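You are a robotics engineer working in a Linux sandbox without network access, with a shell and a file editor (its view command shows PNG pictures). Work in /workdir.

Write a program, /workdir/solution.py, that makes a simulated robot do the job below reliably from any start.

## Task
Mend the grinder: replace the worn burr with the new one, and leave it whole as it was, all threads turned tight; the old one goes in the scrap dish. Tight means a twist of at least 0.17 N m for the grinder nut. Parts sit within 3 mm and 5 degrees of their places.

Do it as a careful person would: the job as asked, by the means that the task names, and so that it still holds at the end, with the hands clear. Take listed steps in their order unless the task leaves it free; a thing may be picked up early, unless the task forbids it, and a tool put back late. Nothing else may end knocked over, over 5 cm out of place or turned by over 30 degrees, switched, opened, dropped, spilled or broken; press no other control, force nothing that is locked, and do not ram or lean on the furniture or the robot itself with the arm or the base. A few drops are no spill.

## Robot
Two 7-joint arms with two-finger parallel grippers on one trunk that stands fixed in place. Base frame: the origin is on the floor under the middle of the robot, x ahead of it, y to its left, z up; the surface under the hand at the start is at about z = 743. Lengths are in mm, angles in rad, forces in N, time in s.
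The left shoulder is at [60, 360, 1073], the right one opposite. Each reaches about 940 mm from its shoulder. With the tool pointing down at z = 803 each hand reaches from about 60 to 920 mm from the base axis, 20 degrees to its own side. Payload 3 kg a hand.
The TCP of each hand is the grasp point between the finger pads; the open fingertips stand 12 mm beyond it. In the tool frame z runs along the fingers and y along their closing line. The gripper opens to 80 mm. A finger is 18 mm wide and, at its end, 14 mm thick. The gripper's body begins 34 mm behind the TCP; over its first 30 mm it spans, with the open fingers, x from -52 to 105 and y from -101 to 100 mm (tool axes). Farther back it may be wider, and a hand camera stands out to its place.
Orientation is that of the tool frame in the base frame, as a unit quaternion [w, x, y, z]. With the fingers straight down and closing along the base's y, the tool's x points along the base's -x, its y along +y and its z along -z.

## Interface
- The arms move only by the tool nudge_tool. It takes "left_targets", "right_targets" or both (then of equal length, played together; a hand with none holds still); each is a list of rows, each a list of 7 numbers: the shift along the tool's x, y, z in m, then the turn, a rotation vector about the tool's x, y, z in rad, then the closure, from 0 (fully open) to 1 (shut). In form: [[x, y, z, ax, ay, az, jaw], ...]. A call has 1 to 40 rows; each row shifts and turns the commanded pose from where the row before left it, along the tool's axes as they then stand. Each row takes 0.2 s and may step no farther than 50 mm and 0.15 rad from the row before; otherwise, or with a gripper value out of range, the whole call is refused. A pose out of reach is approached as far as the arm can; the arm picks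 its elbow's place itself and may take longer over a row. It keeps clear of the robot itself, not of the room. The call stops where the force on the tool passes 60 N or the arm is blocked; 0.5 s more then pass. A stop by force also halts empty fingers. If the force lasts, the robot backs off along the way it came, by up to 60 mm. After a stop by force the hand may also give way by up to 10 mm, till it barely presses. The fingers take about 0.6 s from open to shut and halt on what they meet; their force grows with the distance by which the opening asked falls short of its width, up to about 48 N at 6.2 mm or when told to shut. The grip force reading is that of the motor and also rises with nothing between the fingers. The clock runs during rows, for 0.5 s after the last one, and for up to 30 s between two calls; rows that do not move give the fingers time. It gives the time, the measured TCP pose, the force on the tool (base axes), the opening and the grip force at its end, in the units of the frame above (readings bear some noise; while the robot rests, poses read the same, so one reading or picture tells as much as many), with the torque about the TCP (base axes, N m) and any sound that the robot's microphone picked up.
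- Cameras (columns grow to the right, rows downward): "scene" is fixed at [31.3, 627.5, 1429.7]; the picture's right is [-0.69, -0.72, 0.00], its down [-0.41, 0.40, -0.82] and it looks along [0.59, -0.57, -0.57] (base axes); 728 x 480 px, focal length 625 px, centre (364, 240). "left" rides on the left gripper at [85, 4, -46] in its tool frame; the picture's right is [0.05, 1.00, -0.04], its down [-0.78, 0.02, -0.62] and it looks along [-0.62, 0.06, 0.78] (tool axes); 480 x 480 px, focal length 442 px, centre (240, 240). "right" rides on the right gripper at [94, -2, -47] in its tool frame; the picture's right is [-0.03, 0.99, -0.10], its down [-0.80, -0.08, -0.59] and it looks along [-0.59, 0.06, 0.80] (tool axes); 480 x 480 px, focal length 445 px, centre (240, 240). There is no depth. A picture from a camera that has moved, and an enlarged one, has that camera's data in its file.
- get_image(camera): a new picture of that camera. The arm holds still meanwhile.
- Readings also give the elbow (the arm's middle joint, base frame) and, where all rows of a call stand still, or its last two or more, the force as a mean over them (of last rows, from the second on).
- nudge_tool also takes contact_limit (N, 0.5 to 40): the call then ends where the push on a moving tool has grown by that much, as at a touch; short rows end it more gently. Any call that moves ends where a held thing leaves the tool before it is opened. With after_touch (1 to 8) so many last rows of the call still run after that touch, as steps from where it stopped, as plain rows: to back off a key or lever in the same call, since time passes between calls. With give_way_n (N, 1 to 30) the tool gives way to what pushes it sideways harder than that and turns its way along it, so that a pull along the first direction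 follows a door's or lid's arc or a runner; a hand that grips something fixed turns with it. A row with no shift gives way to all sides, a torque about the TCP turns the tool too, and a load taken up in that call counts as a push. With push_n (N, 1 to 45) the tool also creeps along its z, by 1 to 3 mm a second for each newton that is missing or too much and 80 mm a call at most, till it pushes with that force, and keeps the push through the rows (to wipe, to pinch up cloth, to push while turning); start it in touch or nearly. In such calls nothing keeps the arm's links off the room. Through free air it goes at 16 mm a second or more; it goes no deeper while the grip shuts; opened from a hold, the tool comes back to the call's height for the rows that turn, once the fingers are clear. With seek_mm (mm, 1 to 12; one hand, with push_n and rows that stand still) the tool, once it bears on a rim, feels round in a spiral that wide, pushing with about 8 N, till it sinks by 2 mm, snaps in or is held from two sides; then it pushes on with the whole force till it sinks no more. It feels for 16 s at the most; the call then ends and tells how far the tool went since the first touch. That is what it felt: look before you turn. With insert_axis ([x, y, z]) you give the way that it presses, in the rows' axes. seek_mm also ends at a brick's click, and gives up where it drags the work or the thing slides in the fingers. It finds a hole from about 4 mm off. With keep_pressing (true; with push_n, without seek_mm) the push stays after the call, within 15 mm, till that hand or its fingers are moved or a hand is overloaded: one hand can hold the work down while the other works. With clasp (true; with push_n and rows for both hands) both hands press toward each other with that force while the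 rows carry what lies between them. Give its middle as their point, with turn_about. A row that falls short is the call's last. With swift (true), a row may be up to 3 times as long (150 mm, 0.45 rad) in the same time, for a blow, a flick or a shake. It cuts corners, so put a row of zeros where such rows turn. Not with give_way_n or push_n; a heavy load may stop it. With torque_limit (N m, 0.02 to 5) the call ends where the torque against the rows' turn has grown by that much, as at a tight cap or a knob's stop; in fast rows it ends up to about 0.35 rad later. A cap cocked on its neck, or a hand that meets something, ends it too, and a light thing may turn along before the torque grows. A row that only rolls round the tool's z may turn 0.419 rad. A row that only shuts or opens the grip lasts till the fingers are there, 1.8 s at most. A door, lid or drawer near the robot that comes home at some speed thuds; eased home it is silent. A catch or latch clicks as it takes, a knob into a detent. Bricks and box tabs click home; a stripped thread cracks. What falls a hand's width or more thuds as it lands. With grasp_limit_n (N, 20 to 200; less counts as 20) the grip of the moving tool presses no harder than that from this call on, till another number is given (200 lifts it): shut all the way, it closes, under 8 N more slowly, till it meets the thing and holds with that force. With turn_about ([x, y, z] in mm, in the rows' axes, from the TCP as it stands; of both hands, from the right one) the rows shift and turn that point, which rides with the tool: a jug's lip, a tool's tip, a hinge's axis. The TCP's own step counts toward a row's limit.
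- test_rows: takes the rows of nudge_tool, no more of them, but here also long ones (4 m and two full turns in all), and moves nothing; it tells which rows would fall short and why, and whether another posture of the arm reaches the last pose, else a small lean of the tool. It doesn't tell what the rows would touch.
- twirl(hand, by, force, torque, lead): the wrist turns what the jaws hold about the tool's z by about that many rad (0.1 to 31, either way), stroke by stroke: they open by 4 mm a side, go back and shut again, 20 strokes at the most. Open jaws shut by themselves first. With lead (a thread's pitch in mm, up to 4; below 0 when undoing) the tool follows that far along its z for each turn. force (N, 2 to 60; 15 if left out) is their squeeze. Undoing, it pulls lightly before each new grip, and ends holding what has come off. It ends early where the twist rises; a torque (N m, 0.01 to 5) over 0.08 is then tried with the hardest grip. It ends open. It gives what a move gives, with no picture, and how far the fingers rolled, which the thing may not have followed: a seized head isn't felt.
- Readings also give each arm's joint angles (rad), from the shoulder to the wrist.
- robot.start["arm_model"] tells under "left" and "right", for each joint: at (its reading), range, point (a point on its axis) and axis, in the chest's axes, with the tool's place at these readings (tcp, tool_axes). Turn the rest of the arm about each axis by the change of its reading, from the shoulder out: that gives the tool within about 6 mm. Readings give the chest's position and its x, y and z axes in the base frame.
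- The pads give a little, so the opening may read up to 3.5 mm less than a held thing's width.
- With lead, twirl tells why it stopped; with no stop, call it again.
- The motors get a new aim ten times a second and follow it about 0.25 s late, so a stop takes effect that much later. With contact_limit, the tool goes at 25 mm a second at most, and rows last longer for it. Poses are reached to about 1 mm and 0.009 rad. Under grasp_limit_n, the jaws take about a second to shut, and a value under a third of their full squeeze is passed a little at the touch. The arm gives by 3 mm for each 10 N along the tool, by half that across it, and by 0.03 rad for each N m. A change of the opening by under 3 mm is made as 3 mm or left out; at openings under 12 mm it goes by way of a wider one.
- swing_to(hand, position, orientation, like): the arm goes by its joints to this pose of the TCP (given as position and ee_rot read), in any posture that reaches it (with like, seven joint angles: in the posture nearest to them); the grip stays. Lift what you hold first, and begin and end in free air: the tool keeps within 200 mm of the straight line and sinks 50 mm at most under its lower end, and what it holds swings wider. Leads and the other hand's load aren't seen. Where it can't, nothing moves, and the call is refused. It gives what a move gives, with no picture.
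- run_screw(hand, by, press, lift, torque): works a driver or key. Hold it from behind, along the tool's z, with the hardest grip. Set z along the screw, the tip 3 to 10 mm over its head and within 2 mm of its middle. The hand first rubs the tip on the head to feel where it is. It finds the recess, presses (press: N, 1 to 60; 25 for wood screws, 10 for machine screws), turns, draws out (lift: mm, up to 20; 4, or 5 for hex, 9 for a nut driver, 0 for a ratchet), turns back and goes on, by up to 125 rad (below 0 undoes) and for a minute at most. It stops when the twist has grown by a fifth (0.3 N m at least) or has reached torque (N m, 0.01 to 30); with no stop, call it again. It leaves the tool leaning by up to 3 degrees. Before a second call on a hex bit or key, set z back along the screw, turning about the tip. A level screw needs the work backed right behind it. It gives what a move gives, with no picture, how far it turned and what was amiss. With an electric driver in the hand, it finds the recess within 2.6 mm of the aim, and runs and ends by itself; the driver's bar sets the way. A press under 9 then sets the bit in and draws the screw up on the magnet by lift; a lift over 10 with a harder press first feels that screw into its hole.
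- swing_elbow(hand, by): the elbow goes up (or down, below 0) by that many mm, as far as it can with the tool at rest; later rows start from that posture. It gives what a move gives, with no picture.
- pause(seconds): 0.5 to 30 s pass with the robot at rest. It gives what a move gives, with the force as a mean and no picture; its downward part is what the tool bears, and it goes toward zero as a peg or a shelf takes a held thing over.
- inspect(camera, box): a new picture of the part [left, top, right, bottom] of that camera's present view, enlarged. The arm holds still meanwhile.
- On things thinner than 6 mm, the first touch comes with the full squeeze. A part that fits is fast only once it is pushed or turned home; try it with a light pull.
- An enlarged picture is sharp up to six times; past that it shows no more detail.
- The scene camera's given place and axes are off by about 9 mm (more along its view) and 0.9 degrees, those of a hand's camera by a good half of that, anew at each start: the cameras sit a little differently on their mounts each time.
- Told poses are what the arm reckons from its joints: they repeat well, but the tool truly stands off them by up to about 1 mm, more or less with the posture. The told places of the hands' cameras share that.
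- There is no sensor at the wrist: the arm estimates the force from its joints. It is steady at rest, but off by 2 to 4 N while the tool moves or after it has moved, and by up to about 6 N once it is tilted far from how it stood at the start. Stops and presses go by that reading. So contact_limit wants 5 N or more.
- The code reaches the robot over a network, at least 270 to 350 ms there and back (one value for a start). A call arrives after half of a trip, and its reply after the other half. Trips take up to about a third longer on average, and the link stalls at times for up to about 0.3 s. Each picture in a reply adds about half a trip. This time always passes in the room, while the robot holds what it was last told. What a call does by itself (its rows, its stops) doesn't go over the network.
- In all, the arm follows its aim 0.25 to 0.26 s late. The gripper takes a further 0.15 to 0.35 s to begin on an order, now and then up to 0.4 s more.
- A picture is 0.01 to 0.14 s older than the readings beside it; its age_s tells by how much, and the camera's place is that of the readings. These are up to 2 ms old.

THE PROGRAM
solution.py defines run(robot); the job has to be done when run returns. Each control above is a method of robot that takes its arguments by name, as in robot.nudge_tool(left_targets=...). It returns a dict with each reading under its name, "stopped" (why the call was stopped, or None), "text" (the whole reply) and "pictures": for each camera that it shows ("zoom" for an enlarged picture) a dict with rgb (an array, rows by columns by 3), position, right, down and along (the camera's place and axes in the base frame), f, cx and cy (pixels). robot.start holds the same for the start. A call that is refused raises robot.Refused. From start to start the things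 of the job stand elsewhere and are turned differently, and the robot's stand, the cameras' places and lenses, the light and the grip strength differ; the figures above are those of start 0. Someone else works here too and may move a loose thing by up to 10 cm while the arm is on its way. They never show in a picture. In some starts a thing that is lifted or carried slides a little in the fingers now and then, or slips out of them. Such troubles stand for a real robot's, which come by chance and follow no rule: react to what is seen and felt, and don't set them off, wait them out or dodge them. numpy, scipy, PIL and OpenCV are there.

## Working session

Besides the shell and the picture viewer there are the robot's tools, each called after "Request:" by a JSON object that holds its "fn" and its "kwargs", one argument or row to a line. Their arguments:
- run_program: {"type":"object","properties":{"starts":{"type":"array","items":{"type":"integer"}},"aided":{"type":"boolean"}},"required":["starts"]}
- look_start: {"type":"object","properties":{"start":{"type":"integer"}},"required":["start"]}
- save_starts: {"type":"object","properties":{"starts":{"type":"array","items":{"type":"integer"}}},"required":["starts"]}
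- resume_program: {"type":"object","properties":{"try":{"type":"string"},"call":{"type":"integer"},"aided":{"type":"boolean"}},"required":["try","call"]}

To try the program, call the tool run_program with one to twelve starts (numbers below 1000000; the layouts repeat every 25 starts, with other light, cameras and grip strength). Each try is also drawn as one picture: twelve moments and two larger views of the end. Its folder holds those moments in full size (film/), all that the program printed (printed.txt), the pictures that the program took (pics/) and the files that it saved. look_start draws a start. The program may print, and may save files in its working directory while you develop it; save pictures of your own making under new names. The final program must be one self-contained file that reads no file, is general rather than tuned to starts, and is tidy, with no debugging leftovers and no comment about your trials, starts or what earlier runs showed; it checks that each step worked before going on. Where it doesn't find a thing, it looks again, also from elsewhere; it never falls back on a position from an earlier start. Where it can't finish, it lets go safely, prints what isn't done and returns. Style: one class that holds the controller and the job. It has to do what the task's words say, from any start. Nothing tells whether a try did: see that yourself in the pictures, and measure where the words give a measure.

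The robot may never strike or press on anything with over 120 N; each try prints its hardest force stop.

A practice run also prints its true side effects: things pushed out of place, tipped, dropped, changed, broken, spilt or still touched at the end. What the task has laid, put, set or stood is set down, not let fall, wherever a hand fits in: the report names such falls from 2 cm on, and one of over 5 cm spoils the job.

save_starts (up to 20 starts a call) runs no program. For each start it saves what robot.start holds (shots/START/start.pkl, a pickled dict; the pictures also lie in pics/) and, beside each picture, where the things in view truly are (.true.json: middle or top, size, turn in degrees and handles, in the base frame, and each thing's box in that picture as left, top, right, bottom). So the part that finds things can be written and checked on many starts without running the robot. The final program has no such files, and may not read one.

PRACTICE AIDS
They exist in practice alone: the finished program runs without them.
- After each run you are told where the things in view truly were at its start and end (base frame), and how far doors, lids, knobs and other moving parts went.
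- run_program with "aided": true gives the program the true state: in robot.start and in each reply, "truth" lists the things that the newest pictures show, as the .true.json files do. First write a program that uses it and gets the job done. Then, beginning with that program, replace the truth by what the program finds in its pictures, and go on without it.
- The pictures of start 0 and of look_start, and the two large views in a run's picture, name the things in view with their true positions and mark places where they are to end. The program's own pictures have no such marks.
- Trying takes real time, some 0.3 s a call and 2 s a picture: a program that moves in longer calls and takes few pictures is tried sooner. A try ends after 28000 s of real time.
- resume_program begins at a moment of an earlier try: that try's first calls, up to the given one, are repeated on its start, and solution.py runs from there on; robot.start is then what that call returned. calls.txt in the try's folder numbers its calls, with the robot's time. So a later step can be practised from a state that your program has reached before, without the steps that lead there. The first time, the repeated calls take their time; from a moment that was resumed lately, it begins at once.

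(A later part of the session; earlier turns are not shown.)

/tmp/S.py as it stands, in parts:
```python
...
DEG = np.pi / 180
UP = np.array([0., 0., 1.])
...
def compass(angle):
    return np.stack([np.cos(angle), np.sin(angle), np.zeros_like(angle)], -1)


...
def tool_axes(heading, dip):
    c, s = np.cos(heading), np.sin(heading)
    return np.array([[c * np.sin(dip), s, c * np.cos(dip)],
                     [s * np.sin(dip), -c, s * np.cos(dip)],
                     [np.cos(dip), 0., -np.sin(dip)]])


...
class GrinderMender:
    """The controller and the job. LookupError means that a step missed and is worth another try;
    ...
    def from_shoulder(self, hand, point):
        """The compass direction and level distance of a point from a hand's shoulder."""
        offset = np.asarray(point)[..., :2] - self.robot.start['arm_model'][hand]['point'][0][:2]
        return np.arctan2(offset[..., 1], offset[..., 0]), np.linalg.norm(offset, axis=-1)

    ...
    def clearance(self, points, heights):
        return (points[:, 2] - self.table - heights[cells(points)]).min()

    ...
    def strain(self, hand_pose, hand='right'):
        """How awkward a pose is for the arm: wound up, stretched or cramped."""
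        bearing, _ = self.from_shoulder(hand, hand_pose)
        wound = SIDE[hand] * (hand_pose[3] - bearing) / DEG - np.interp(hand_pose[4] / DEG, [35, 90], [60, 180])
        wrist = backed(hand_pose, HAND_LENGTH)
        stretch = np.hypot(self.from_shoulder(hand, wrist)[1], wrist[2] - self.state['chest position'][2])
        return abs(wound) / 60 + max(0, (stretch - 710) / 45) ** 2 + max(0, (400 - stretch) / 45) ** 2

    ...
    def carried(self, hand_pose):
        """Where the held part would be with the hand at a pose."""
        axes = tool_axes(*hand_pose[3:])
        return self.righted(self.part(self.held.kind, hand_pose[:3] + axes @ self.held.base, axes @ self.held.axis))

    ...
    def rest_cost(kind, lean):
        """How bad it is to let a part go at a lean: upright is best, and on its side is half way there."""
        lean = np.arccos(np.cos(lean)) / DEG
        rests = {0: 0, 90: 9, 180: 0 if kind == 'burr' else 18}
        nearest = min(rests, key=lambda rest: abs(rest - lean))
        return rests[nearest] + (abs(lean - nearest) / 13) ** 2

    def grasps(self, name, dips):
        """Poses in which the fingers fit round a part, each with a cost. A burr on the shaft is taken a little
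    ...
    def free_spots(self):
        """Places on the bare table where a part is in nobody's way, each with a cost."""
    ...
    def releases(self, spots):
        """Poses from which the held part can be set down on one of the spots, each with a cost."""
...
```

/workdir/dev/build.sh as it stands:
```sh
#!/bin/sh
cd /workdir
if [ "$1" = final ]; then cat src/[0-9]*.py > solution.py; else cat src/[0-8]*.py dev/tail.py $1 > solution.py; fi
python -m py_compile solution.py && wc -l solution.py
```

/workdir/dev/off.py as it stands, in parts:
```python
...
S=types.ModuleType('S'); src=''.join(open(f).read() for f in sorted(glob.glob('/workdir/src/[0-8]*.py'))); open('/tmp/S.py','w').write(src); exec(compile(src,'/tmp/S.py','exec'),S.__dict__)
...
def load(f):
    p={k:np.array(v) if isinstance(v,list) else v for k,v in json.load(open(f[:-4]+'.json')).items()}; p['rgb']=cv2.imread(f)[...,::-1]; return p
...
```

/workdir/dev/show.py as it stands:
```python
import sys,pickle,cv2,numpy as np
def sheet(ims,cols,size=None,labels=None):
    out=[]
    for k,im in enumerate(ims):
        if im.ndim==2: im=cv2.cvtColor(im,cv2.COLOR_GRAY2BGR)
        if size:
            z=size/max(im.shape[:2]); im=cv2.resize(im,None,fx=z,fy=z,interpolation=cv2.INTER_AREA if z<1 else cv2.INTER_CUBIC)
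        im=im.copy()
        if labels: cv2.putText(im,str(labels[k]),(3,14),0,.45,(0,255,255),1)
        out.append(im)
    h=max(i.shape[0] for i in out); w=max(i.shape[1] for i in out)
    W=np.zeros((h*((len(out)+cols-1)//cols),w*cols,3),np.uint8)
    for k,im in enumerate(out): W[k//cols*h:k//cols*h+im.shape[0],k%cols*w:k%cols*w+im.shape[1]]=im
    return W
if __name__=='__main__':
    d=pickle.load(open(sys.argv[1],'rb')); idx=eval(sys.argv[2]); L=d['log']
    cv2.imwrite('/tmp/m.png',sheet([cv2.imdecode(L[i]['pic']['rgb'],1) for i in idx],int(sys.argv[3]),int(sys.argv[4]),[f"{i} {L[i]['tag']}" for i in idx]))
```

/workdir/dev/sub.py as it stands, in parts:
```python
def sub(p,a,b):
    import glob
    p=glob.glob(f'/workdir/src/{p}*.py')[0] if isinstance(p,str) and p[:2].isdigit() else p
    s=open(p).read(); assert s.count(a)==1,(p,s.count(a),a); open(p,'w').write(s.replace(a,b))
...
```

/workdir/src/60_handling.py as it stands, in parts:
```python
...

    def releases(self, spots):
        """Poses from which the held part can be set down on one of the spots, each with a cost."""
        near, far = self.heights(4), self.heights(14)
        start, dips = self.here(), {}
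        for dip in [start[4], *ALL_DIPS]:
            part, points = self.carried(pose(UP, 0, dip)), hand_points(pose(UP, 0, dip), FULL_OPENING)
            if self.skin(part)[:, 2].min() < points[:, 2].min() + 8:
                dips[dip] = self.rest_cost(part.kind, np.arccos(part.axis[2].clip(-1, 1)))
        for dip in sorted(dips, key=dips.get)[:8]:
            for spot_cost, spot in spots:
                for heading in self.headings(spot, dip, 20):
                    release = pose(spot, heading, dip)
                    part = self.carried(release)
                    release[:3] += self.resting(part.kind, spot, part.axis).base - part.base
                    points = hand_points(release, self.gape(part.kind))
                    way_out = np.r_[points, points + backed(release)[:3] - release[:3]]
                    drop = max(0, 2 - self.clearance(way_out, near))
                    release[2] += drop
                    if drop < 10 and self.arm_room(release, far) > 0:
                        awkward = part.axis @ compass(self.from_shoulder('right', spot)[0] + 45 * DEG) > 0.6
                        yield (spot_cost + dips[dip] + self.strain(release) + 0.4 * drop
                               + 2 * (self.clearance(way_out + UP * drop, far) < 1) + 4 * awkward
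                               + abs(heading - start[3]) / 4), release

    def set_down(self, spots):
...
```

```bash
cd /workdir && cat src/50_finding.py
```

```text
    # ---------------------------------------------------------------- finding things

    def view_pose(self, target, distance, turn, dip):
        heading = self.from_shoulder('right', target)[0] + turn * DEG
        eye = distance * self.eye_axes[:, 2] + self.eye_at
        return pose(target - tool_axes(heading, dip * DEG) @ eye, heading, dip * DEG)

    def look_at(self, target, distance, turns=(180,), dips=(60, 70, 80, 90)):
        """Look at a point from the first of the given sides that the arm reaches with ease and has room at."""
        heights = self.heights(16)
        if not self.held:
            self.opening['right'] = FULL_OPENING
        for extra in (0, 60, 120):
            poses = [self.view_pose(target, distance + extra, turn, dip) for turn in turns for dip in dips]
            for view_pose in sorted(poses, key=lambda view_pose: max(self.strain(view_pose), 3)):
                points = np.r_[hand_points(view_pose, FULL_OPENING), self.arm_points(view_pose)]
                if self.clearance(points, heights) > 20 and self.travel(view_pose):
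                    return self.look()
        return None

    def survey(self, places):
        for place in places:
            view = self.look_at(np.array([*place, self.table]), 490)
            if view:
                yield view

    def whole_grinder(self, base):
        return [self.part(kind, base + UP * SEAT[kind] * self.scale) for kind in ('foot', 'barrel', 'head', 'nut')]

    def tiles(self, view, size):
        """The middles of the squares of the table in which a view shows anything at all."""
        gaps, shown = self.unfold(view, view.gaps.min(0))
        busy = (inset(~(shown & (gaps < 2) & self.top)) < 0.6 * size)[::size // CELL, ::size // CELL]
        return [np.array([*place, self.table]) for place in MAP[::size // CELL, ::size // CELL][busy]]

    def has_colour(self, view, name, part):
        pixels, inside, _ = self.project(view, self.skin(part))
        x, y = pixels[inside].astype(int).T
        low, high = REDNESS[name]
        return inside.any() and low < np.median(view.tint[y, x, 0]) - self.table_tint[0] < high

    def glimpse(self, view, build):
        """Search a whole view for the parts that build puts at a place: likely finds, with their agreement."""
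        matches = [(*self.sweep(view, build(tile), square(44, 4)), tile) for tile in self.tiles(view, 80)]
        finds = []
        for _, shift, tile in sorted(matches, key=RATING)[-5:]:
            parts = build(tile + shift)
            self.fit([view], parts, [4, 3, 2, 2])
            finds.append((self.agreement(view, parts), parts))
        return finds

    def look_round(self, base):
        """Views of the grinder from several sides; none if it is not there."""
        views = []
        for height, distance, turns, dips in ((90, 340, (180,), (90,)), (125, 190, (345,), (90,)),
                                              (125, 190, (230,), (90,)), (125, 190, (115,), (90,)),
                                              (90, 245, (60, 45), (8, 25))):
            view = self.look_at(base + UP * height, distance, turns, dips)
            if view:
                if self.sweep(view, self.whole_grinder(base), square(44, 2))[0] < 0.33:
                    return []
                views.append(view)
        return views

    def fit_grinder(self, base, scale, near_views, far_views):
        """Fit the whole grinder and the camera to views, from one first guess. Gives the agreement and the result."""
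        (self.eye_at, self.eye_axes), self.scale = self.mount, scale
        parts, views = self.whole_grinder(base), [copy(view) for view in near_views]
        top = parts[2:]
        for view in views:
            view.error = self.sweep(view, top, self.sweep(view, parts, square(44, 2))[1] + square(12, 2))[1]
        self.fit(views, top, [12, 10, 8, 6, 4], shift=(15, 15, 10), calibrate=True)
        parts = self.whole_grinder(top[0].base - UP * SEAT['head'] * self.scale)
        for view in map(copy, far_views):
            match, view.error = self.sweep(view, parts, square(30, 2))
            if match > 0.55:
                views.append(view)
        self.fit(views, parts, [16, 14, 12, 10, 8, 6, 5, 4, 3, 3, 2, 2, 2],
                 shift=(15, 15, 10), play=(0.5, 0.5, 0.3), calibrate=True)
        agreement = np.mean([self.agreement(view, parts) * (np.abs(view.error).max() < 2)
                             for view in views[:len(near_views)]])
        return agreement, parts, (self.eye_at, self.eye_axes), self.scale

    def calibrate(self, base, far_views, least):
        """Find the grinder's place and size, the height of the table, and how the camera truly sits on the hand.
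        Tells whether the result has at least so much agreement."""
        views = self.look_round(base)
        if len(views) < 4:
            return False
        fits = [self.fit_grinder(base + UP * rise, scale, views, far_views)
                for scale in (0.95, 1, 1.05) for rise in (-8, 0, 8)]
        agreement, parts, (self.eye_at, self.eye_axes), self.scale = max(fits, key=RATING)
        if agreement < least:
            (self.eye_at, self.eye_axes), self.scale = self.mount, 1.
            return False
        self.table = parts[0].base[2]
        self.sharpness = min(1, self.sharpness * agreement / 0.72)
        self.things = {part.kind: part for part in parts}
        self.things['worn burr'] = self.part('burr', parts[0].base + UP * SEAT['burr'] * self.scale)
        return True

    def sight_grinder(self, views):
        """The likeliest find of the whole grinder on the table, if there is one."""
        finds = [(agreement, parts) for view in views for agreement, parts in self.glimpse(view, self.whole_grinder)
                 if self.has_colour(view, 'barrel', parts[1]) and inset(~self.top)[cells(parts[0].base)] < 20]
        return max([(0.27, None), *finds], key=RATING)[1]

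    def get_bearings(self):
        """Find the table, the grinder and the dishes."""
        for places, least in ((SURVEY, 0.52), (WIDER_SURVEY + SURVEY, 0.48), (SURVEY[::-1] + WIDER_SURVEY, 0.4)):
            views = list(self.survey(places))
            for middle in [WORKPLACE, *np.array(SURVEY)]:
                self.map_table(views, middle)
                parts = self.sight_grinder(views)
                if parts:
                    self.things = {part.kind: part for part in parts}
                    if not self.calibrate(parts[0].base, views, least):
                        break
                    self.map_table(views, middle)
                    self.spot_dishes(views)
                    return
        raise RuntimeError('the grinder was not found')

    def seat_error(self, part):
        """How far a part is from its place in the grinder: sideways and upward."""
        offset = part.base - self.things['foot'].base
        return np.hypot(*offset[:2]), offset[2] - SEAT[part.kind] * self.scale

    def on_shaft(self, part):
        return np.linalg.norm((self.middle(part) - self.things['foot'].base)[:2]) < 14

    def seated(self, part):
        sideways, upward = self.seat_error(part)
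        return sideways < 3.5 and abs(upward) < 3 and self.upright(part, 5)

    def stack(self):
        return [part for part in self.things.values() if self.on_shaft(part)]

    def spot(self, view, parts, radius=30, **freedom):
        """Find parts in a view near where they are thought to be, and note their place."""
        screens = [self.carried(self.here())] if self.held else []
        rough = self.sweep(view, parts, square(radius, 2))[1]
        away = 2 * unit((parts[0].base - self.camera(view)[0]) * (1 - UP))
        trials = []
        for shift in (0, rough, rough - away, rough + away):
            trial = [self.part(part.kind, part.base + shift, part.axis) for part in parts]
            self.fit([view], trial, [6, 4, 3, 2, 2], screens=screens, **freedom)
            trials.append((self.agreement(view, trial, screens), trial))
        agreement, best = max(trials, key=RATING)
        if agreement < SEEN:
            return False
        for part, found in zip(parts, best):
            part.base, part.axis = found.base, found.axis
        return True

    def check_stack(self, radius=16):
        """Look, from where the hand is, that the foot and what is on its shaft have stayed in place."""
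        if not self.spot(self.look(), self.stack(), radius, play=(0.7, 0.7, 0)):
            raise LookupError('the grinder is not where it was')

    def view_of(self, part):
        """A near view of a part: from where the hand is, if that will do."""
        at, axes = self.measured('right')
        sight = (self.middle(part) - at) @ axes - self.eye_at
        distance = 230 + 0.5 * part.shape.height
        if np.linalg.norm(sight) < distance + 40 and unit(sight) @ self.eye_axes[:, 2] > np.cos(16 * DEG):
            return self.look()
        turn = np.clip((self.here()[3] - self.from_shoulder('right', part.base)[0]) / DEG, 100, 260)
        return self.look_at(self.middle(part), distance, (turn, 180), (85, 95)) or self.look()

    def find_stack(self):
        """Find the foot and what is on its shaft."""
        foot, stack = self.things['foot'], self.stack()
        if self.spot(self.view_of(foot), stack, 60, play=(0.7, 0.7, 0.3)):
            return

        def build(base):
            return [self.part(part.kind, part.base - foot.base + base, part.axis) for part in stack]

        for view in self.survey([foot.base[:2]] + SURVEY):
            agreement, found = max(self.glimpse(view, build), key=RATING, default=(0, None))
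            if agreement > 0.5:
                for part, place in zip(stack, found):
                    part.base = place.base
                if self.spot(self.view_of(foot), stack, play=(0.7, 0.7, 0.3)):
                    return
        raise RuntimeError('the grinder no longer stands in view')

    def find_dish(self, name):
        """Look closely where a dish was last seen, and then all over the table."""
        views = self.survey(SURVEY[::-1] + WIDER_SURVEY)
        while True:
            for turns in ((100, 60), (180, 140)):
                if name in self.dishes:
                    view = self.look_at(self.dishes.pop(name).middle, 340, turns)
                    if view and name in self.spot_dishes([view]):
                        return self.dishes[name]
            view = next(views, None)
            if not view:
                raise RuntimeError(f'the {name} was not found')
            if name in self.spot_dishes([view]):
                return self.dishes[name]

    def resting(self, kind, place, axis):
        """A part that rests on the table or in a dish, with its middle over a place."""
        part = self.part(kind, place, axis)
        part.base[:2] += (place - self.middle(part))[:2]
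        part.base[2] += self.floor_under(place) - self.skin(part)[:, 2].min()
        return part

    def strays(self, view):
        """Places on the bare table where a view shows something that is not accounted for."""
        edges = (np.sqrt((view.slopes ** 2).sum((0, 3))) > 0.07).astype(np.uint8)
        for part in self.things.values():
            hull = cv2.convexHull(np.clip(self.project(view, self.skin(part))[0], -3000, 3000).astype(np.int32))
            cv2.polylines(cv2.fillConvexPoly(edges, hull, 0), [hull], True, 0, 14)
        edges, shown = self.unfold(view, edges)
        odd = (edges > 0) & shown & (inset(self.top) > 10) & (self.heights(14) == 0)
        patches, count = ndimage.label(inset(~odd) < 10)
        places = [MAP[odd & (patches == number + 1)] for number in range(count)]
        return [np.array([*place.mean(0), self.table]) for place in places if len(place) > 25]

    def guesses(self, name, view, place, radius):
        """The likeliest ways in which a part rests near a place or on the shaft, best first."""
        kind, foot = name.split()[-1], self.things['foot']
        others = [part for other, part in self.things.items() if other != name]
        shifts, trials = square(radius, 3), []
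        for other in others:
            shifts = shifts[np.linalg.norm((place + shifts - self.middle(other))[:, :2], axis=1) > other.shape.radius]
        for axis in [UP, -UP, *compass(np.arange(0, 360, 20) * DEG)] if len(shifts) else []:
            match, shift = self.sweep(view, [self.resting(kind, place, axis)], shifts)
            trials.append((match, self.resting(kind, place + shift, axis)))
        parts = [part for _, part in trials[:2] + sorted(trials[2:], key=RATING)[-4:]]
        for axis in (UP, -UP):
            part = self.resting(kind, foot.base, axis)
            lifts = np.arange(SEAT[kind], 164, 2.)[:, None, None] * UP * self.scale
            part.base += self.sweep(view, [part], (lifts + square(6, 2)).reshape(-1, 3))[1]
            parts.append(part)
        rated = []
        for part in parts:
            self.fit([view], [part], [5, 4, 3, 2, 2], shift=(10, 10, 1), tilt=0.15, screens=others)
            if self.has_colour(view, name, part):
                rated.append((self.agreement(view, [part], others), part))
        return sorted(rated, key=RATING, reverse=True)

    def confirm(self, name, middle):
        """Look at a place closely from two sides, and note how the part lies if it is there. Of the ways that fit,
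        the one that explains the most edges wins: that tells a part's two ends apart."""
        others = [part for other, part in self.things.items() if other != name]
        distance = 170 + SHAPES[name.split()[-1]].height
        views = [self.look_at(middle, distance, turns, (85, 95, 70)) for turns in ((120, 90), (240, 190))]
        views, rated = [view for view in views if view], []
        for guess in [part for view in views for _, part in self.guesses(name, view, middle, 30)[:4]]:
            for part in (guess, self.flipped(guess)):
                fresh = [copy(view) for view in views]
                self.fit(fresh, [part], [12, 9, 6, 4, 3, 2, 2], shift=(10, 10, 5), tilt=0.2, screens=others)
                agreement = np.array([self.agreement(view, [part], others) for view in fresh])
                if agreement.mean() > SEEN:
                    rated.append(((agreement - 0.4) @ [len(self.outline(view, [part], others)[0]) for view in fresh],
                                  self.righted(part)))
        if rated:
            self.spot_dishes(views)
            self.things[name] = max(rated, key=RATING)[1]
            self.lost.pop(name, None)
        return bool(rated)

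    def hunt(self, name):
        """Search for a part that is not where it was thought to be: there first, then all over the table."""
        last, tried = self.lost[name], []
        for view in self.survey([last[:2]] + SURVEY + WIDER_SURVEY):
            self.spot_dishes([view])
            places = [(0.35 - np.linalg.norm((place - last)[:2]) / 2000, place) for place in self.strays(view)]
            places += [(0, dish.middle) for dish in self.dishes.values()]
            finds = [(agreement + bonus, self.middle(guess))
                     for bonus, place in places for agreement, guess in self.guesses(name, view, place, 48)[:1]]
            for rating, middle in sorted(finds, key=RATING, reverse=True)[:3]:
                if rating > 0.55 and sum(np.linalg.norm(middle - old) < 30 for old in tried) < 2:
                    if self.confirm(name, middle):
                        return
                    tried.append(middle)
        raise RuntimeError(f'the {name} was not found')

    def still_there(self, name):
        """Look whether a part is about where it was thought to be, and note just where."""
        part = self.things[name]
        if self.on_shaft(part):
            view, others = self.view_of(part), [other for other in self.stack() if other is not part]
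            return self.spot(view, self.stack(), play=(0.7, 0.7, 1.5)) and self.agreement(view, [part], others) > 0.45
        if not self.upright(part):
            return self.confirm(name, self.middle(part))
        view = self.view_of(part)
        self.spot_dishes([view])
        return self.spot(view, [part])

    def find(self, name):
        if name in self.things and not self.still_there(name):
            self.lost[name] = self.middle(self.things.pop(name))
        if name in self.lost:
            self.find_stack()
            self.hunt(name)
        return self.things[name]
```

```bash
cd /workdir && cat > dev/ly.py <<'E'
from off import *
run='/workdir/runs/039_start21'
st=pickle.load(open(run+'/state.pkl','rb')); m=S.GrinderMender(types.SimpleNamespace(start=st['start']))
vars(m).update(pickle.loads(pickle.dumps(st['saves'][179])))
D=S.DEG
part=m.things['barrel']; print(part.base,part.axis,m.from_shoulder('right',part.base))
dips=S.ALL_DIPS
def cost(g):
    lean=np.arctan2(part.axis@S.compass(g[3]),part.axis[2]); return min(m.rest_cost('barrel',lean+d-g[4]) for d in dips)
G=sorted(((c+cost(g),c,g) for c,g in m.grasps('barrel',S.ALL_DIPS)),key=S.RATING)
for t,c,g in G[:8]: print('grasp',round(t,1),round(c,1),g[:3],g[3:]/D)
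g=G[0][2]; p=m.things.pop('barrel'); ax=S.tool_axes(*g[3:]); m.aim['right']=(g[:3],ax)
m.held=types.SimpleNamespace(name='barrel',kind='barrel',width=60,base=(p.base-g[:3])@ax,axis=p.axis@ax); m.here=lambda hand='right':g
spots=m.free_spots()
for c,s in spots: print('spot',round(c,1),s)
R=sorted(m.releases(spots),key=S.RATING); seen=set()
for c,r in R:
    if round(r[4]/D) not in seen: seen.add(round(r[4]/D)); print('rel',round(c,1),r[:3],r[3:]/D,'tilt',np.arccos(m.carried(r).axis[2])/D)
E
cd dev && python ly.py; cat maps.py
```

```text
[ 740.42 -220.71  776.77] [1.   0.01 0.01] (np.float64(0.20192329138014364), np.float64(694.5278937551216))
grasp 9.2 0.2 [ 797.63 -219.85  777.1 ] [180.86 100.  ]
grasp 10.2 1.2 [ 823.63 -219.46  777.25] [180.86 110.  ]
grasp 10.2 1.2 [ 797.63 -219.85  777.1 ] [180.86  90.  ]
grasp 10.8 1.8 [ 823.63 -219.46  777.25] [180.86 100.  ]
grasp 12.7 3.7 [ 823.63 -219.46  777.25] [180.86  90.  ]
grasp 18.1 9.1 [ 823.63 -219.46  777.25] [180.86  75.  ]
grasp 27.8 26.4 [ 823.63 -219.46  777.25] [180.86  46.  ]
grasp 32.2 31.8 [ 823.63 -219.46  777.25] [180.86  38.  ]
spot 4.1 [ 790.   -220.    745.79]
spot 4.5 [ 790.   -190.    745.79]
spot 4.6 [ 820.   -220.    745.79]
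spot 4.9 [ 820.   -250.    745.79]
spot 5.1 [ 820.   -190.    745.79]
spot 5.1 [ 820.   -280.    745.79]
spot 5.2 [ 820.   -310.    745.79]
spot 5.2 [ 850.   -220.    745.79]
spot 5.3 [ 850.   -250.    745.79]
spot 5.4 [ 850.   -280.    745.79]
rel 13.3 [ 797.65 -219.89  777.1 ] [180.86 100.  ] tilt 89.67069031056587
rel 13.9 [ 797.52 -219.89  786.13] [180.86 110.  ] tilt 79.67069031056587
rel 14.8 [ 797.54 -219.89  782.95] [180.86  90.  ] tilt 99.67069031056586
rel 15.7 [ 797.17 -219.89  793.92] [180.86 120.  ] tilt 69.67069031056589
rel 18.6 [ 788.84 -226.85  790.36] [80.4 75. ] tilt 114.67069031056587
rel 23.6 [ 788.97 -225.8   795.  ] [79.95 60.  ] tilt 129.67069031056585
rel 26.2 [ 819.77 -190.21  788.82] [42.61 12.  ] tilt 177.67069031056565
rel 42.0 [ 789.73 -189.59  794.28] [123.11   6.  ] tilt 176.32930968943387
from off import *
ims=[]
for r in sys.argv[2:]:
    run='/workdir/runs/'+r; st=pickle.load(open(run+'/state.pkl','rb')); m=S.GrinderMender(types.SimpleNamespace(start=st['start']))
    L=open(run+'/log.txt').read().split('\n'); n=[int(l.split()[0][1:]) for l in L if l.endswith('== '+sys.argv[1])][0]; vars(m).update(st['saves'][n])
    h=m.heights(2); im=cv2.applyColorMap(np.clip(np.sqrt(h)*20,0,255).astype(np.uint8),cv2.COLORMAP_JET); im[(h==0)&m.top]=200; im[(h==0)&~m.top]=60
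    im=np.ascontiguousarray(im[:450,150:700][::-1,::-1]); cv2.putText(im,r,(5,440),0,.6,(255,255,255),2); cv2.circle(im,(549-170,449),5,(0,0,255),-1); ims.append(im)
while len(ims)%3: ims.append(ims[0]*0)
cv2.imwrite('/workdir/pics/maps.png',cv2.resize(np.vstack([np.hstack(ims[i:i+3]) for i in range(0,len(ims),3)]),None,fx=.8,fy=.8,interpolation=cv2.INTER_AREA))
```

```bash
cd /workdir && grep -n "misses" src/*.py; cat src/70_nut.py; cat dev/sub.py
```

```text
src/10_init.py:25:        self.misses = self.refusals = 0
src/30_vision.py:123:        misses, found = self.nearest_edges(view, pixels[inside], normals[inside], reach)
src/30_vision.py:124:        return (1 - 0.3 * np.abs(misses[found]) / reach).sum() / max(inside.sum(), 0.5 * len(inside)) / self.sharpness
src/30_vision.py:148:                rates, misses = self.misfit(view, parts, reach, screens)
src/30_vision.py:150:                weights = 1 / (reach ** 2 + 16 * misses ** 2)
src/30_vision.py:152:                pull += rates.T @ (weights * misses)
src/30_vision.py:163:        misses = np.zeros(len(points))
src/30_vision.py:165:            misses[used], used[used.copy()] = self.nearest_edges(view, pixels[used], normals[used], reach)
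src/30_vision.py:172:        return np.hstack(columns)[used], misses[used]
src/60_handling.py:56:        """The cheapest poses among pairs of a cost and a pose. After misses, others get their turn."""
src/60_handling.py:57:        whim = max(0, self.misses - 1)
src/80_job.py:104:        self.misses, self.refusals, missed = 0, 0, False
src/80_job.py:114:                self.misses, missed = self.misses + 1, True
    # ---------------------------------------------------------------- the nut

    def steady(self):
        """Take the barrel's waist with the left hand and press the grinder onto the table."""
        barrel = self.things['barrel']
        waist = barrel.base + UP * GRASP['barrel'] * self.scale
        self.travel(self.view_pose(waist, 300, 60, 40))
        self.check_stack()
        heights = self.heights(8, [name for name, part in self.things.items() if self.on_shaft(part)], 'left')

        def cost(hold):
            points = np.concatenate([hand_points(backed(hold, back), FULL_OPENING) for back in (0, 30, 60, 90)])
            return self.strain(hold, 'left') + max(0, 13 - self.clearance(points, heights)) + 10 * hold[4]

        bearing = self.from_shoulder('left', waist)[0]
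        holds = [pose(waist, bearing - turn * DEG, dip * DEG) for turn in range(30, 111, 8) for dip in (3, 8)]
        self.opening['left'] = FULL_OPENING
        for hold in sorted(holds, key=cost)[:6]:
            if self.travel(backed(hold, 90), 'left', then=[hold]):
                break
        else:
            raise RuntimeError('the left hand cannot reach the grinder')
        self.steadying = backed(hold, 90)
        self.check_stack(6)
        hold[:2] = barrel.base[:2]
        self.steadying = hold
        self.go(backed(hold, 50), hand='left', speed=60)
        if self.creep(hold, hand='left') > 3 and self.creep(hold, hand='left') > 3:
            raise LookupError('the left hand met something on its way to the barrel')
        if self.grip(0, 'left') < 0.6 * self.width('barrel'):
            raise LookupError('the left hand missed the barrel')
        down = (-UP @ self.aim['left'][1]).round(3).tolist()
        self.nudge('left', [[0.] * 6 + [1.]] * 10, push_n=24, insert_axis=down, keep_pressing=True)

    def stop_steadying(self):
        """The fingers open while they still press down, so that they cannot drag the grinder along."""
        if self.steadying is not None:
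            self.grip(self.state['left_opening'] + 8, 'left')
            self.aim['left'] = self.measured('left')
            self.grip(FULL_OPENING, 'left')
            self.go(shifted(backed(self.here('left'), 90), UP * 15), hand='left', speed=70)
            self.steadying = None
            self.travel(LEFT_REST, 'left')

    @staticmethod
    def roll(angle, opening, sink=0., rows=4):
        """Rows that turn the right hand about its own axis; a positive angle tightens."""
        row = [0., 0., round(sink / rows / 1000, 4), 0., 0., round(angle / rows, 4), 1 - opening / FULL_OPENING]
        return [row] * rows

    def new_grip(self, heading):
        """Rows that open the fingers, turn them to a heading, and shut them on the nut again."""
        nut, start = self.things['nut'], self.here()
        loose = self.width('nut') + 10
        return (self.roll(0, loose, rows=1) * bool(self.opening['right'] < loose - 1)
                + self.roll(start[3] - heading, loose, start[2] - nut.base[2] - GRASP['nut']) + self.roll(0, 0, rows=1))

    def work_nut(self, rows):
        if self.nudge('right', rows):
            raise LookupError(f"turning the nut was stopped: {self.state['stopped']}")
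        if self.state['right_opening'] < 0.6 * self.width('nut'):
            raise LookupError('the fingers missed the nut')

    def lag(self):
        """How far the right hand is held below its aim."""
        return self.aim['right'][0][2] - self.measured('right')[0][2]

    def unscrew(self):
        """Undo the nut stroke by stroke, till it comes up with a light pull."""
        self.steady()
        nut = self.things['nut']
        first = self.steadying[3] + 2 * np.pi - STROKE / 2
        grasp = pose(nut.base + UP * GRASP['nut'], first)
        self.opening['right'] = self.gape('nut')
        if not self.travel(backed(grasp), then=[grasp]):
            raise LookupError('the right hand cannot reach the nut')
        self.close_on('nut', grasp)
        self.tight, rows = False, []
        highest = self.table + self.shaft_top() - NUT_CHAMFER
        for _ in range(60):
            self.work_nut(rows + self.roll(-STROKE, 0, -LEAD) + self.roll(0, 0, -3, 1))
            if self.lag() < 1.5:
                self.work_nut(self.roll(0, 0, -4, 2))
                if self.lag() < 2:
                    nut.base = np.r_[self.measured('right')[0][:2], highest + 7]
                    return self.hold('nut')
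            nut.base[2] = min(nut.base[2] + LEAD, highest)
            rows = self.new_grip(first)
        raise LookupError('the nut does not come off')

    def screw_on(self):
        """Turn the held nut onto the shaft under a light push. It is let go once a pull shows that it has caught."""
        first = self.steadying[3] + 2 * np.pi + STROKE / 2
        tip = self.over_shaft(self.shaft_top(), first, self.hover(first))
        for offset in [0 * UP, *1.6 * compass(np.array([0, 180, 60, 240, 120, 300]) * DEG)]:
            self.creep(shifted(tip, offset + UP * 12))
            self.creep(shifted(tip, offset - UP * 4), limit=8)
            self.work_nut(self.roll(0, 0, 2.5, 1) + self.roll(STROKE, 0, 1))
            self.work_nut(self.roll(0, 0, self.lag() - 3.5, 2))
            if self.lag() > 1.7:
                base = np.r_[self.things['foot'].base[:2], self.table + self.shaft_top() - NUT_CHAMFER]
                self.things['nut'], self.held = self.part('nut', base), None
                return self.tighten(first)
            self.creep(shifted(self.here(), UP * 6))
        raise self.refusal('does not catch the thread')

    def turn_down(self, first, twist):
        """Give the nut one stroke. Tells whether that was cut short because it took so much twist."""
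        nut, head = self.things['nut'], self.things['head']
        self.work_nut(self.new_grip(first))
        self.nudge('right', self.roll(STROKE, 0, LEAD, 5), torque_limit=twist)
        nut.base[2] = max(head.base[2] + head.shape.height * self.scale, nut.base[2] - LEAD)
        return 'torque' in (self.state['stopped'] or '')

    def tighten(self, first):
        """Run the nut down till it resists stroke after stroke."""
        resisted = []
        while sum(resisted[-5:]) < 4:
            if len(resisted) > 60:
                raise RuntimeError('the nut does not get tight')
            resisted.append(self.turn_down(first, TIGHT))
        self.turn_down(first, LAST_TWIST)
        self.tight = True
        self.grip(self.gape('nut'))
        self.go(backed(self.here()), speed=70)

def sub(p,a,b):
    import glob
    p=glob.glob(f'/workdir/src/{p}*.py')[0] if isinstance(p,str) and p[:2].isdigit() else p
    s=open(p).read(); assert s.count(a)==1,(p,s.count(a),a); open(p,'w').write(s.replace(a,b))
def method(name,new):
    """replace a whole method of the class (with decorator) by new text"""
    import glob,re
    for p in glob.glob('/workdir/src/*.py'):
        s=open(p).read(); m=re.search(r'^(    @staticmethod\n)?    def '+name+r'\(.*?(?=^    def |^    @|^    # ---|\Z)',s,re.S|re.M)
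        if m: open(p,'w').write(s[:m.start()]+(new.strip('\n')+'\n\n' if new.strip() else '')+s[m.end():]); return
    raise KeyError(name)
```

```bash
cd /workdir && cat src/30_vision.py; cat dev/odd.py; cat dev/lint.py
```

```text
    # ---------------------------------------------------------------- seeing

    def look(self):
        return self.digest(self.robot.get_image(camera='right')['pictures']['right'])

    def digest(self, picture):
        """A view: the hand's pose, and the colours and edges that its camera shows."""
        axes = np.array([picture['right'], picture['down'], picture['along']]).T @ np.linalg.inv(self.mount[1])
        rgb = cv2.GaussianBlur(picture['rgb'].astype(np.float32), (0, 0), 0.9)
        slopes = np.array([cv2.Sobel(rgb, -1, dx, 1 - dx) / 8 for dx in (1, 0)])
        grain = np.percentile(np.sqrt((slopes ** 2).sum((0, 3))), 30)
        slopes /= np.maximum(cv2.GaussianBlur(rgb.mean(2), (0, 0), 8) + 15, 100 * grain)[..., None]
        logs = np.log(cv2.GaussianBlur(rgb, (0, 0), 1) + 4)
        return SimpleNamespace(at=picture['position'] - axes @ self.mount[0], axes=axes, error=np.zeros(3),
                               focal=picture['f'], centre=np.array([picture['cx'], picture['cy']]) - 0.5,
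                               size=np.array(rgb.shape[1::-1]), slopes=slopes, gaps=self.edge_gaps(*slopes),
                               tint=logs[..., :2] - logs[..., 1:], opening=self.state['right_opening'])

    @staticmethod
    def edge_gaps(slope_x, slope_y):
        """For each of eight directions, how far each pixel is from an edge that faces that way."""
        xx, xy, yy = (slope_x ** 2).sum(2), (slope_x * slope_y).sum(2), (slope_y ** 2).sum(2)
        angle = np.arctan2(2 * xy, xx - yy) / 2
        strength = 1000 * np.sqrt(xx + yy)
        edges = cv2.Canny((strength * np.cos(angle)).astype(np.int16), (strength * np.sin(angle)).astype(np.int16),
                          22, 40, L2gradient=True) > 0
        return np.array([cv2.distanceTransform(
            (~edges | (np.abs(np.cos(angle - k * np.pi / 8)) < np.cos(21 * DEG))).astype(np.uint8), cv2.DIST_L2, 3)
            for k in range(8)])

    def camera(self, view):
        return view.at - view.error + view.axes @ self.eye_at, view.axes @ self.eye_axes

    def project(self, view, points):
        """The pixels of points, whether they are in the picture, and their depths."""
        eye, axes = self.camera(view)
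        rays = (points - eye) @ axes
        depth = np.maximum(rays[..., 2], 1e-3)
        pixels = rays[..., :2] * (view.focal / depth)[..., None] + view.centre
        return pixels, ((pixels > 2) & (pixels < view.size - 3)).all(-1), depth

    @staticmethod
    def part(kind, base, axis=UP):
        return SimpleNamespace(kind=kind, shape=SHAPES[kind], base=np.array(base, float), axis=np.array(axis, float))

    @staticmethod
    def upright(part, degrees=6):
        return part.axis[2] > np.cos(degrees * DEG)

    def middle(self, part):
        return part.base + part.axis * self.scale * part.shape.height / 2

    def flipped(self, part):
        return self.part(part.kind, 2 * self.middle(part) - part.base, -part.axis)

    def righted(self, part):
        """A burr's two ends are alike, so the upper one counts as its top."""
        return self.flipped(part) if part.kind == 'burr' and part.axis[2] < 0 else part

    def distance_to(self, part, points):
        """How far points are outside a part; reliable up to 10 mm."""
        offsets = (points - part.base) / self.scale
        along = offsets @ part.axis
        out = np.sqrt(np.maximum((offsets ** 2).sum(-1) - along ** 2, 0))
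        field = part.shape.field
        return field[np.clip(4 * along + 40.5, 0, field.shape[0] - 1).astype(int),
                     np.clip(4 * out + 0.5, 0, field.shape[1] - 1).astype(int)]

    def contour(self, part, eye):
        """Points on a part's sharp corners and silhouette as seen from the eye, and directions across them."""
        frame = frame_around(part.axis)
        eye = frame.T @ (eye - part.base) / self.scale
        rings = part.shape.rings
        outward = compass(rings[:, 2])
        points = outward * rings[:, :1] + UP * rings[:, 1:2]
        sight = np.c_[outward @ eye - rings[:, 0], eye[2] - rings[:, 1]]
        before, after = (sight * rings[:, 4:6]).sum(1) > 0, (sight * rings[:, 6:8]).sum(1) > 0
        shown = np.where(rings[:, 3] > 0, before | after, before != after)
        points, across = [points[shown]], [np.cross(points - eye, np.cross(UP, outward))[shown]]
        radius, height, flat, steep = part.shape.slices[part.shape.slices[:, 2] > 0.05].T
        cosine = (radius * flat - steep * (eye[2] - height)) / (flat * np.hypot(*eye[:2]) + 1e-9)
        grazed = np.abs(cosine) < 1
        for side in (1, -1):
            outward = compass(np.arctan2(eye[1], eye[0]) + side * np.arccos(cosine[grazed]))
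            points.append(outward * radius[grazed, None] + UP * height[grazed, None])
            across.append(outward * flat[grazed, None] + UP * steep[grazed, None])
        return part.base + self.scale * np.concatenate(points) @ frame.T, np.concatenate(across) @ frame.T

    def outline(self, view, parts, screens=()):
        """The contour points that no part or screen hides, their normals in the picture, and whose they are."""
        eye, axes = self.camera(view)
        contours = [self.contour(part, eye) for part in parts]
        points, across = (np.concatenate(column) for column in zip(*contours))
        owner = np.repeat(np.arange(len(parts)), [len(contour[0]) for contour in contours])
        rays = points[:, None] + unit(eye - points)[:, None] * np.r_[1, 2:20:2, 20:190:4][:, None]
        free = np.all([self.distance_to(part, rays).min(1) > -0.45 for part in (*parts, *screens)], 0)
        return points[free], unit((across[free] @ axes)[:, :2]), owner[free]

    @staticmethod
    def nearest_edges(view, pixels, normals, reach):
        """How far along its normal each pixel is from a fitting edge, and whether there is one within reach."""
        steps = np.arange(-reach - 1, reach + 1.01, 0.5)
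        probes = (pixels[:, None] + steps[:, None] * normals[:, None]).astype(np.float32)
        slope_x, slope_y = (cv2.remap(slope, probes, None, cv2.INTER_LINEAR) for slope in view.slopes)
        x, y = normals.T[..., None, None]
        sheer = np.linalg.norm(slope_x * x + slope_y * y, axis=2)
        askew = np.linalg.norm(slope_y * x - slope_x * y, axis=2)[:, 2:-2]
        inner = sheer[:, 2:-2]
        peaks = (inner >= sheer[:, 1:-3]) & (inner > sheer[:, 3:-1]) & (inner > 0.025) & (askew < 0.45 * inner)
        merit = peaks * np.sqrt(np.minimum(inner, 0.2)) * np.exp(-0.5 * (steps[2:-2] / (0.6 * reach)) ** 2)
        rows, best = np.arange(len(pixels)), merit.argmax(1) + 2
        before, top, after = sheer[rows, best - 2], sheer[rows, best], sheer[rows, best + 2]
        fraction = np.clip(0.5 * (before - after) / np.minimum(before - 2 * top + after, -1e-6), -0.5, 0.5)
        return steps[best] + fraction, peaks.any(1)

    def agreement(self, view, parts, screens=()):
        """The share of the parts' outline that lies on edges in the picture, allowing for a blurred camera."""
        points, normals, _ = self.outline(view, parts, screens)
        pixels, inside, depth = self.project(view, points)
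        if inside.sum() < 20:
            return 0.
        reach = max(1, round(1.2 * view.focal / np.median(depth)) / 2)
        misses, found = self.nearest_edges(view, pixels[inside], normals[inside], reach)
        return (1 - 0.3 * np.abs(misses[found]) / reach).sum() / max(inside.sum(), 0.5 * len(inside)) / self.sharpness

    def sweep(self, view, parts, shifts):
        """Try the parts at many shifts: the best match with the picture, and its shift."""
        points, normals, _ = self.outline(view, parts)
        chosen = np.linspace(0, len(points) - 1, 90).astype(int)
        facing = np.round(np.arctan2(normals[chosen, 1], normals[chosen, 0]) * 8 / np.pi).astype(int) % 8
        pixels, inside, depth = self.project(view, points[chosen] + shifts[:, None])
        x, y = np.moveaxis(np.clip(pixels + 0.5, 0, view.size - 1).astype(int), -1, 0)
        slack = 1.5 + 3 * view.focal / depth
        along, athwart = (np.maximum(0, 1 - view.gaps[way, y, x] / slack) for way in (facing, (facing + 4) % 8))
        matches = ((along - 0.4 * athwart) * inside).mean(1)
        return matches.max(), shifts[matches.argmax()]

    def fit(self, views, parts, reaches, shift=(10, 10, 0), play=(0, 0, 0), tilt=0, calibrate=False, screens=()):
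        """Move the parts till their outlines lie on the edges in the views. shift (all together), play and
        tilt (each by itself) say how far they may be off. Calibrating also frees their size and the camera."""
        spread = np.concatenate([shift, np.array([0.04, 6, 6, 6, 0.015, 0.015, 0.015]) * calibrate,
                                 *[np.r_[np.multiply(play, PLAY[part.kind]), [tilt] * 3] for part in parts]]) + 1e-7
        total = np.zeros(len(spread))
        for reach in reaches:
            units = np.r_[spread, np.full(3 * len(views), 0.15 * reach)]
            system, pull = np.eye(len(units)), -np.concatenate([total] + [view.error for view in views]) / units
            for number, view in enumerate(views):
                rates, misses = self.misfit(view, parts, reach, screens)
                rates = np.c_[rates, np.kron(np.eye(len(views))[number], rates[:, :3])] * units
                weights = 1 / (reach ** 2 + 16 * misses ** 2)
                system += rates.T * weights @ rates
                pull += rates.T @ (weights * misses)
            change, errors = np.split(np.linalg.solve(system, pull) * units, [len(spread)])
            total += change
            self.adjust(parts, change)
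            for view, error in zip(views, errors.reshape(-1, 3)):
                view.error = view.error + error

    def misfit(self, view, parts, reach, screens):
        """How fast outline points move with each unknown of a fit, and how many pixels they are off their edges."""
        points, normals, owner = self.outline(view, parts, screens)
        pixels, used, depth = self.project(view, points)
        misses = np.zeros(len(points))
        if used.any():
            misses[used], used[used.copy()] = self.nearest_edges(view, pixels[used], normals[used], reach)
        eye, axes = self.camera(view)
        rates = np.c_[view.focal * normals, -(normals * (pixels - view.centre)).sum(1)] @ axes.T / depth[:, None]
        columns = [rates, (rates * (points - parts[0].base)).sum(1, keepdims=True),
                   -rates @ view.axes, -np.cross(points - eye, rates) @ view.axes]
        for number, part in enumerate(parts):
            columns.append(np.c_[rates, np.cross(points - self.middle(part), rates)] * (owner == number)[:, None])
        return np.hstack(columns)[used], misses[used]

    def adjust(self, parts, change):
        origin = parts[0].base
        self.scale *= 1 + change[3]
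        self.eye_at, self.eye_axes = self.eye_at + change[4:7], rotation(change[7:10]) @ self.eye_axes
        for part, own in zip(parts, change[10:10 + 6 * len(parts)].reshape(-1, 6)):
            part.base = part.base + change[:3] + change[3] * (part.base - origin) + own[:3]
            middle = self.middle(part)
            part.axis = rotation(own[3:]) @ part.axis
            part.base = part.base + middle - self.middle(part)

import sys,glob,re,collections,numpy as np
C=collections.defaultdict(list); F=collections.defaultdict(list); sp=[]
for f in sorted(sum([glob.glob(f'/workdir/runs/{p}_*/log.txt') for p in sys.argv[1:]],[])):
    r=f.split('start')[1].split('/')[0]; step=''
    for l in open(f):
        if ' == ' in l: step=l.split('== ')[1].strip()
        m=re.match(r'#(\d+) \S+ +\. (\S+) ([rl]) .* F \[(.*?)\].* J \[.*?\](.*)',l)
        if m:
            t=re.sub(r'[\d.]+','N',m[5].strip()).replace('STOP stopped in row N (right hand): ','')[:150]
            if t and 'torque' not in t: C[(step,m[2],re.sub(r'; the comm.{0,28}','',t).replace('the force on the tool changed by as much as was asked','force')[:90])].append(f'{r}#{m[1]}')
            F[(step,m[2],m[3])].append((round(np.linalg.norm(np.array(m[4].split(),float))),f'{r}#{m[1]}'))
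        m=re.match(r'#(\d+) \S+ +spot (\w+) (\S+) (\w+)',l)
        if m and float(m[3])<0.6: sp.append(f'{r}#{m[1]}:{m[4]}{m[3]}')
for k,v in C.items(): print(len(v),*k,v[:4])
print([(k,max(v)) for k,v in F.items() if max(v)[0]>13]); print(sp)
import ast,sys,builtins
src=open(sys.argv[1]).read(); t=ast.parse(src)
import re
for n in ast.walk(t):
    if isinstance(n,ast.FunctionDef):
        if len(re.findall(r'\b'+n.name+r'\b',src))<2 and n.name not in('run','__init__'): print('unused def',n.name)
        st={x.id for x in ast.walk(n) if isinstance(x,ast.Name) and isinstance(x.ctx,ast.Store)}|{a.arg for a in n.args.args}; ld={x.id for x in ast.walk(n) if isinstance(x,ast.Name) and isinstance(x.ctx,ast.Load)}
        for v in st-ld-{'_'}: print('unused var',n.name,v)
for n in t.body:
    if isinstance(n,ast.Assign):
        for x in ast.walk(n):
            if isinstance(x,ast.Name) and isinstance(x.ctx,ast.Store) and len(re.findall(r'\b'+x.id+r'\b',src))<2: print('unused const',x.id)
for a in set(re.findall(r'self\.(\w+)',src)):
    if not re.search(r'def '+a+r'\(|self\.'+a+r'\b[^=\n(]*= ',src): print('undefined attr',a)
```

```bash
cd /workdir && cp -r src data/src_v5 && cd dev && python - <<'E'
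from sub import *
sub('60',"""                        awkward = part.axis @ compass(self.from_shoulder('right', spot)[0] + 45 * DEG) > 0.6
                        yield (spot_cost + dips[dip] + self.strain(release) + 0.4 * drop
                               + 2 * (self.clearance(way_out + UP * drop, far) < 1) + 4 * awkward
                               + abs(heading - start[3]) / 4), release
""","""                        crowded = self.clearance(way_out + UP * drop, far) < 1
                        yield (spot_cost + dips[dip] + self.strain(release) + 0.4 * drop + 2 * crowded
                               + 5 * self.lies_awry(part) + abs(heading - start[3]) / 4), release
""")
sub('60',"""    def releases(self, spots):
""","""    def lies_awry(self, part):
        \"\"\"Whether a part lies with its top pointing where the wrist cannot turn to stand it up.\"\"\"
        blind = compass(self.from_shoulder('right', part.base)[0] + 40 * DEG)
        return abs(part.axis[2]) < 0.75 and part.axis @ blind > 0.2

    def releases(self, spots):
""")
sub('60',"""After misses, others get their turn.\"\"\"
        whim = max(0, self.misses - 1)
        return [option[1] for option in sorted(options, key=lambda option: option[0] + whim * self.dice.random())[:20]]
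""","""When a step drags on, others get their turn.\"\"\"
        ranked = sorted(options, key=lambda option: option[0] + self.whim * self.dice.random())
        return [option[1] for option in ranked[:20]]
""")
sub('10',"self.misses = self.refusals = 0","self.whim = self.refusals = 0")
sub('80',"""        self.misses, self.refusals, missed = 0, 0, False
        for _ in range(14):
            try:
""","""        self.refusals, misses, missed = 0, 0, False
        for attempt in range(16):
            self.whim = min(max(0, misses - 1, attempt - 5), 8)
            try:
""")
sub('80',"self.misses, missed = self.misses + 1, True","misses, missed = misses + 1, True")
E
python ly.py | grep rel; cd .. ; dev/build.sh dev/x_drop.py
```

```text
rel 14.3 [ 795.93 -224.83  777.1 ] [140.86 100.  ] tilt 89.67069031056587
rel 14.7 [ 795.83 -224.75  786.12] [140.86 110.  ] tilt 79.67069031056587
rel 15.5 [ 795.85 -224.76  782.95] [140.86  90.  ] tilt 99.67069031056586
rel 16.5 [ 795.56 -224.53  793.92] [140.86 120.  ] tilt 69.67069031056589
rel 18.6 [ 788.84 -226.85  790.36] [80.4 75. ] tilt 114.67069031056587
rel 23.6 [ 788.97 -225.8   795.  ] [79.95 60.  ] tilt 129.67069031056585
rel 26.2 [ 819.77 -190.21  788.82] [42.61 12.  ] tilt 177.67069031056565
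rel 42.0 [ 789.73 -189.59  794.28] [123.11   6.  ] tilt 176.32930968943387
1562 solution.py
```

```bash
cd /workdir && diff -r src data/src_v5 | head -60; tail -3 solution.py | cut -c1-120; ls runs | tail -3
```

```text
diff -r src/10_init.py data/src_v5/10_init.py
25c25
<         self.whim = self.refusals = 0
---
>         self.misses = self.refusals = 0
diff -r src/60_handling.py data/src_v5/60_handling.py
56,58c56,58
<         """The cheapest poses among pairs of a cost and a pose. When a step drags on, others get their turn."""
<         ranked = sorted(options, key=lambda option: option[0] + self.whim * self.dice.random())
<         return [option[1] for option in ranked[:20]]
---
>         """The cheapest poses among pairs of a cost and a pose. After misses, others get their turn."""
>         whim = max(0, self.misses - 1)
>         return [option[1] for option in sorted(options, key=lambda option: option[0] + whim * self.dice.random())[:20]]
139,143d138
<     def lies_awry(self, part):
<         """Whether a part lies with its top pointing where the wrist cannot turn to stand it up."""
<         blind = compass(self.from_shoulder('right', part.base)[0] + 40 * DEG)
<         return abs(part.axis[2]) < 0.75 and part.axis @ blind > 0.2
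< 
163,165c158,161
<                         crowded = self.clearance(way_out + UP * drop, far) < 1
<                         yield (spot_cost + dips[dip] + self.strain(release) + 0.4 * drop + 2 * crowded
<                                + 5 * self.lies_awry(part) + abs(heading - start[3]) / 4), release
---
>                         awkward = part.axis @ compass(self.from_shoulder('right', spot)[0] + 45 * DEG) > 0.6
>                         yield (spot_cost + dips[dip] + self.strain(release) + 0.4 * drop
>                                + 2 * (self.clearance(way_out + UP * drop, far) < 1) + 4 * awkward
>                                + abs(heading - start[3]) / 4), release
diff -r src/80_job.py data/src_v5/80_job.py
104,106c104,105
<         self.refusals, misses, missed = 0, 0, False
<         for attempt in range(16):
<             self.whim = min(max(0, misses - 1, attempt - 5), 8)
---
>         self.misses, self.refusals, missed = 0, 0, False
>         for _ in range(14):
115c114
<                 misses, missed = misses + 1, True
---
>                 self.misses, missed = self.misses + 1, True
    m.nudge = dropping; m.mend()
FEET = {0: [401.0, 61.0], 1: [500.0, -80.0], 2: [584.0, -170.0], 3: [531.0, -129.0], 4: [585.0, -84.0], 5: [433.0, 46.0]
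PLAN = {24: [('nut', 2, .3), ('nut', 1, .5)], 20: [('head', 1, .3)], 21: [('barrel', 1, .4)], 22: [('nut', 1, .2), ('wor
039_start24
039_start4
039_start7
```

Request:
{"fn": "run_program", "kwargs": {
  "starts": [21,7],
  "aided": true
}}

```text
start 21: the program ran to its end; ended at 426 s after 178 calls; force stops 0; side effects: none; picture: runs/040_start21/film.png
truly, at the start (base frame, mm): grinder foot middle [598.0, -31.0, 829.0], turned -97.0 degrees; burr middle [678.0, 139.0, 759.0], turned -107.0 degrees; grinder barrel middle [598.0, -31.0, 817.0], turned -97.0 degrees; grinder head middle [598.0, -31.0, 881.0], turned -97.0 degrees; grinder nut middle [598.0, -31.0, 912.0], turned -135.0 degrees; mill scrap top [711.0, -96.0, 749.0], turned -50.0 degrees; scrap dish middle [711.0, -96.0, 751.0], turned -50.0 degrees
truly, at the end (base frame, mm): grinder foot middle [599.0, -32.0, 829.0], turned -96.0 degrees; burr middle [678.0, 139.0, 759.0], turned -107.0 degrees; grinder barrel middle [788.0, -97.0, 784.0], turned -85.0 degrees; grinder head middle [759.0, -400.0, 768.0], turned -122.0 degrees; grinder nut middle [729.0, -280.0, 754.0], turned -157.0 degrees; worn burr middle [598.0, -32.0, 777.0], turned -96.0 degrees; mill scrap top [705.0, -99.0, 749.0], turned -47.0 degrees; scrap dish middle [705.0, -99.0, 751.0], turned -47.0 degrees; spares dish middle [687.0, 123.0, 751.0], turned -77.0 degrees
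Trying again: the barrel slipped out of the fingers.
Giving up: the barrel was not found. Not done: lay aside the barrel, scrap the worn burr, put on the new burr, put on the barrel, put on the head, put on the nut, scrap the worn burr.

start 7: the program ran to its end; ended at 963 s after 415 calls; force stops 0; side effects: none; picture: runs/040_start7/film.png
truly, at the start (base frame, mm): grinder foot middle [477.0, 57.0, 824.0], turned -114.0 degrees; burr middle [317.0, 22.0, 761.0], turned -19.0 degrees; grinder barrel middle [477.0, 57.0, 813.0], turned -114.0 degrees; grinder head middle [477.0, 57.0, 871.0], turned -114.0 degrees; grinder nut middle [477.0, 57.0, 900.0], turned 96.0 degrees; mill scrap top [515.0, 201.0, 752.0], turned -75.0 degrees; scrap dish middle [515.0, 201.0, 754.0], turned -75.0 degrees
truly, at the end (base frame, mm): grinder foot middle [480.0, 55.0, 824.0], turned -112.0 degrees; grinder barrel middle [481.0, 56.0, 813.0], turned 7.0 degrees; grinder head middle [481.0, 56.0, 871.0], turned -102.0 degrees; grinder nut middle [480.0, 55.0, 899.0], turned -150.0 degrees; worn burr middle [519.0, 199.0, 761.0], turned -75.0 degrees; mill scrap top [515.0, 201.0, 752.0], turned -75.0 degrees; spares dish middle [346.0, 26.0, 754.0], turned -81.0 degrees; scrap dish middle [515.0, 201.0, 754.0], turned -75.0 degrees; grinder leaflet middle [779.0, 107.0, 879.0], turned -84.0 degrees
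Trying again: the barrel slipped out of the fingers.
Trying again: the barrel slipped out of the fingers.
The grinder is mended.
```

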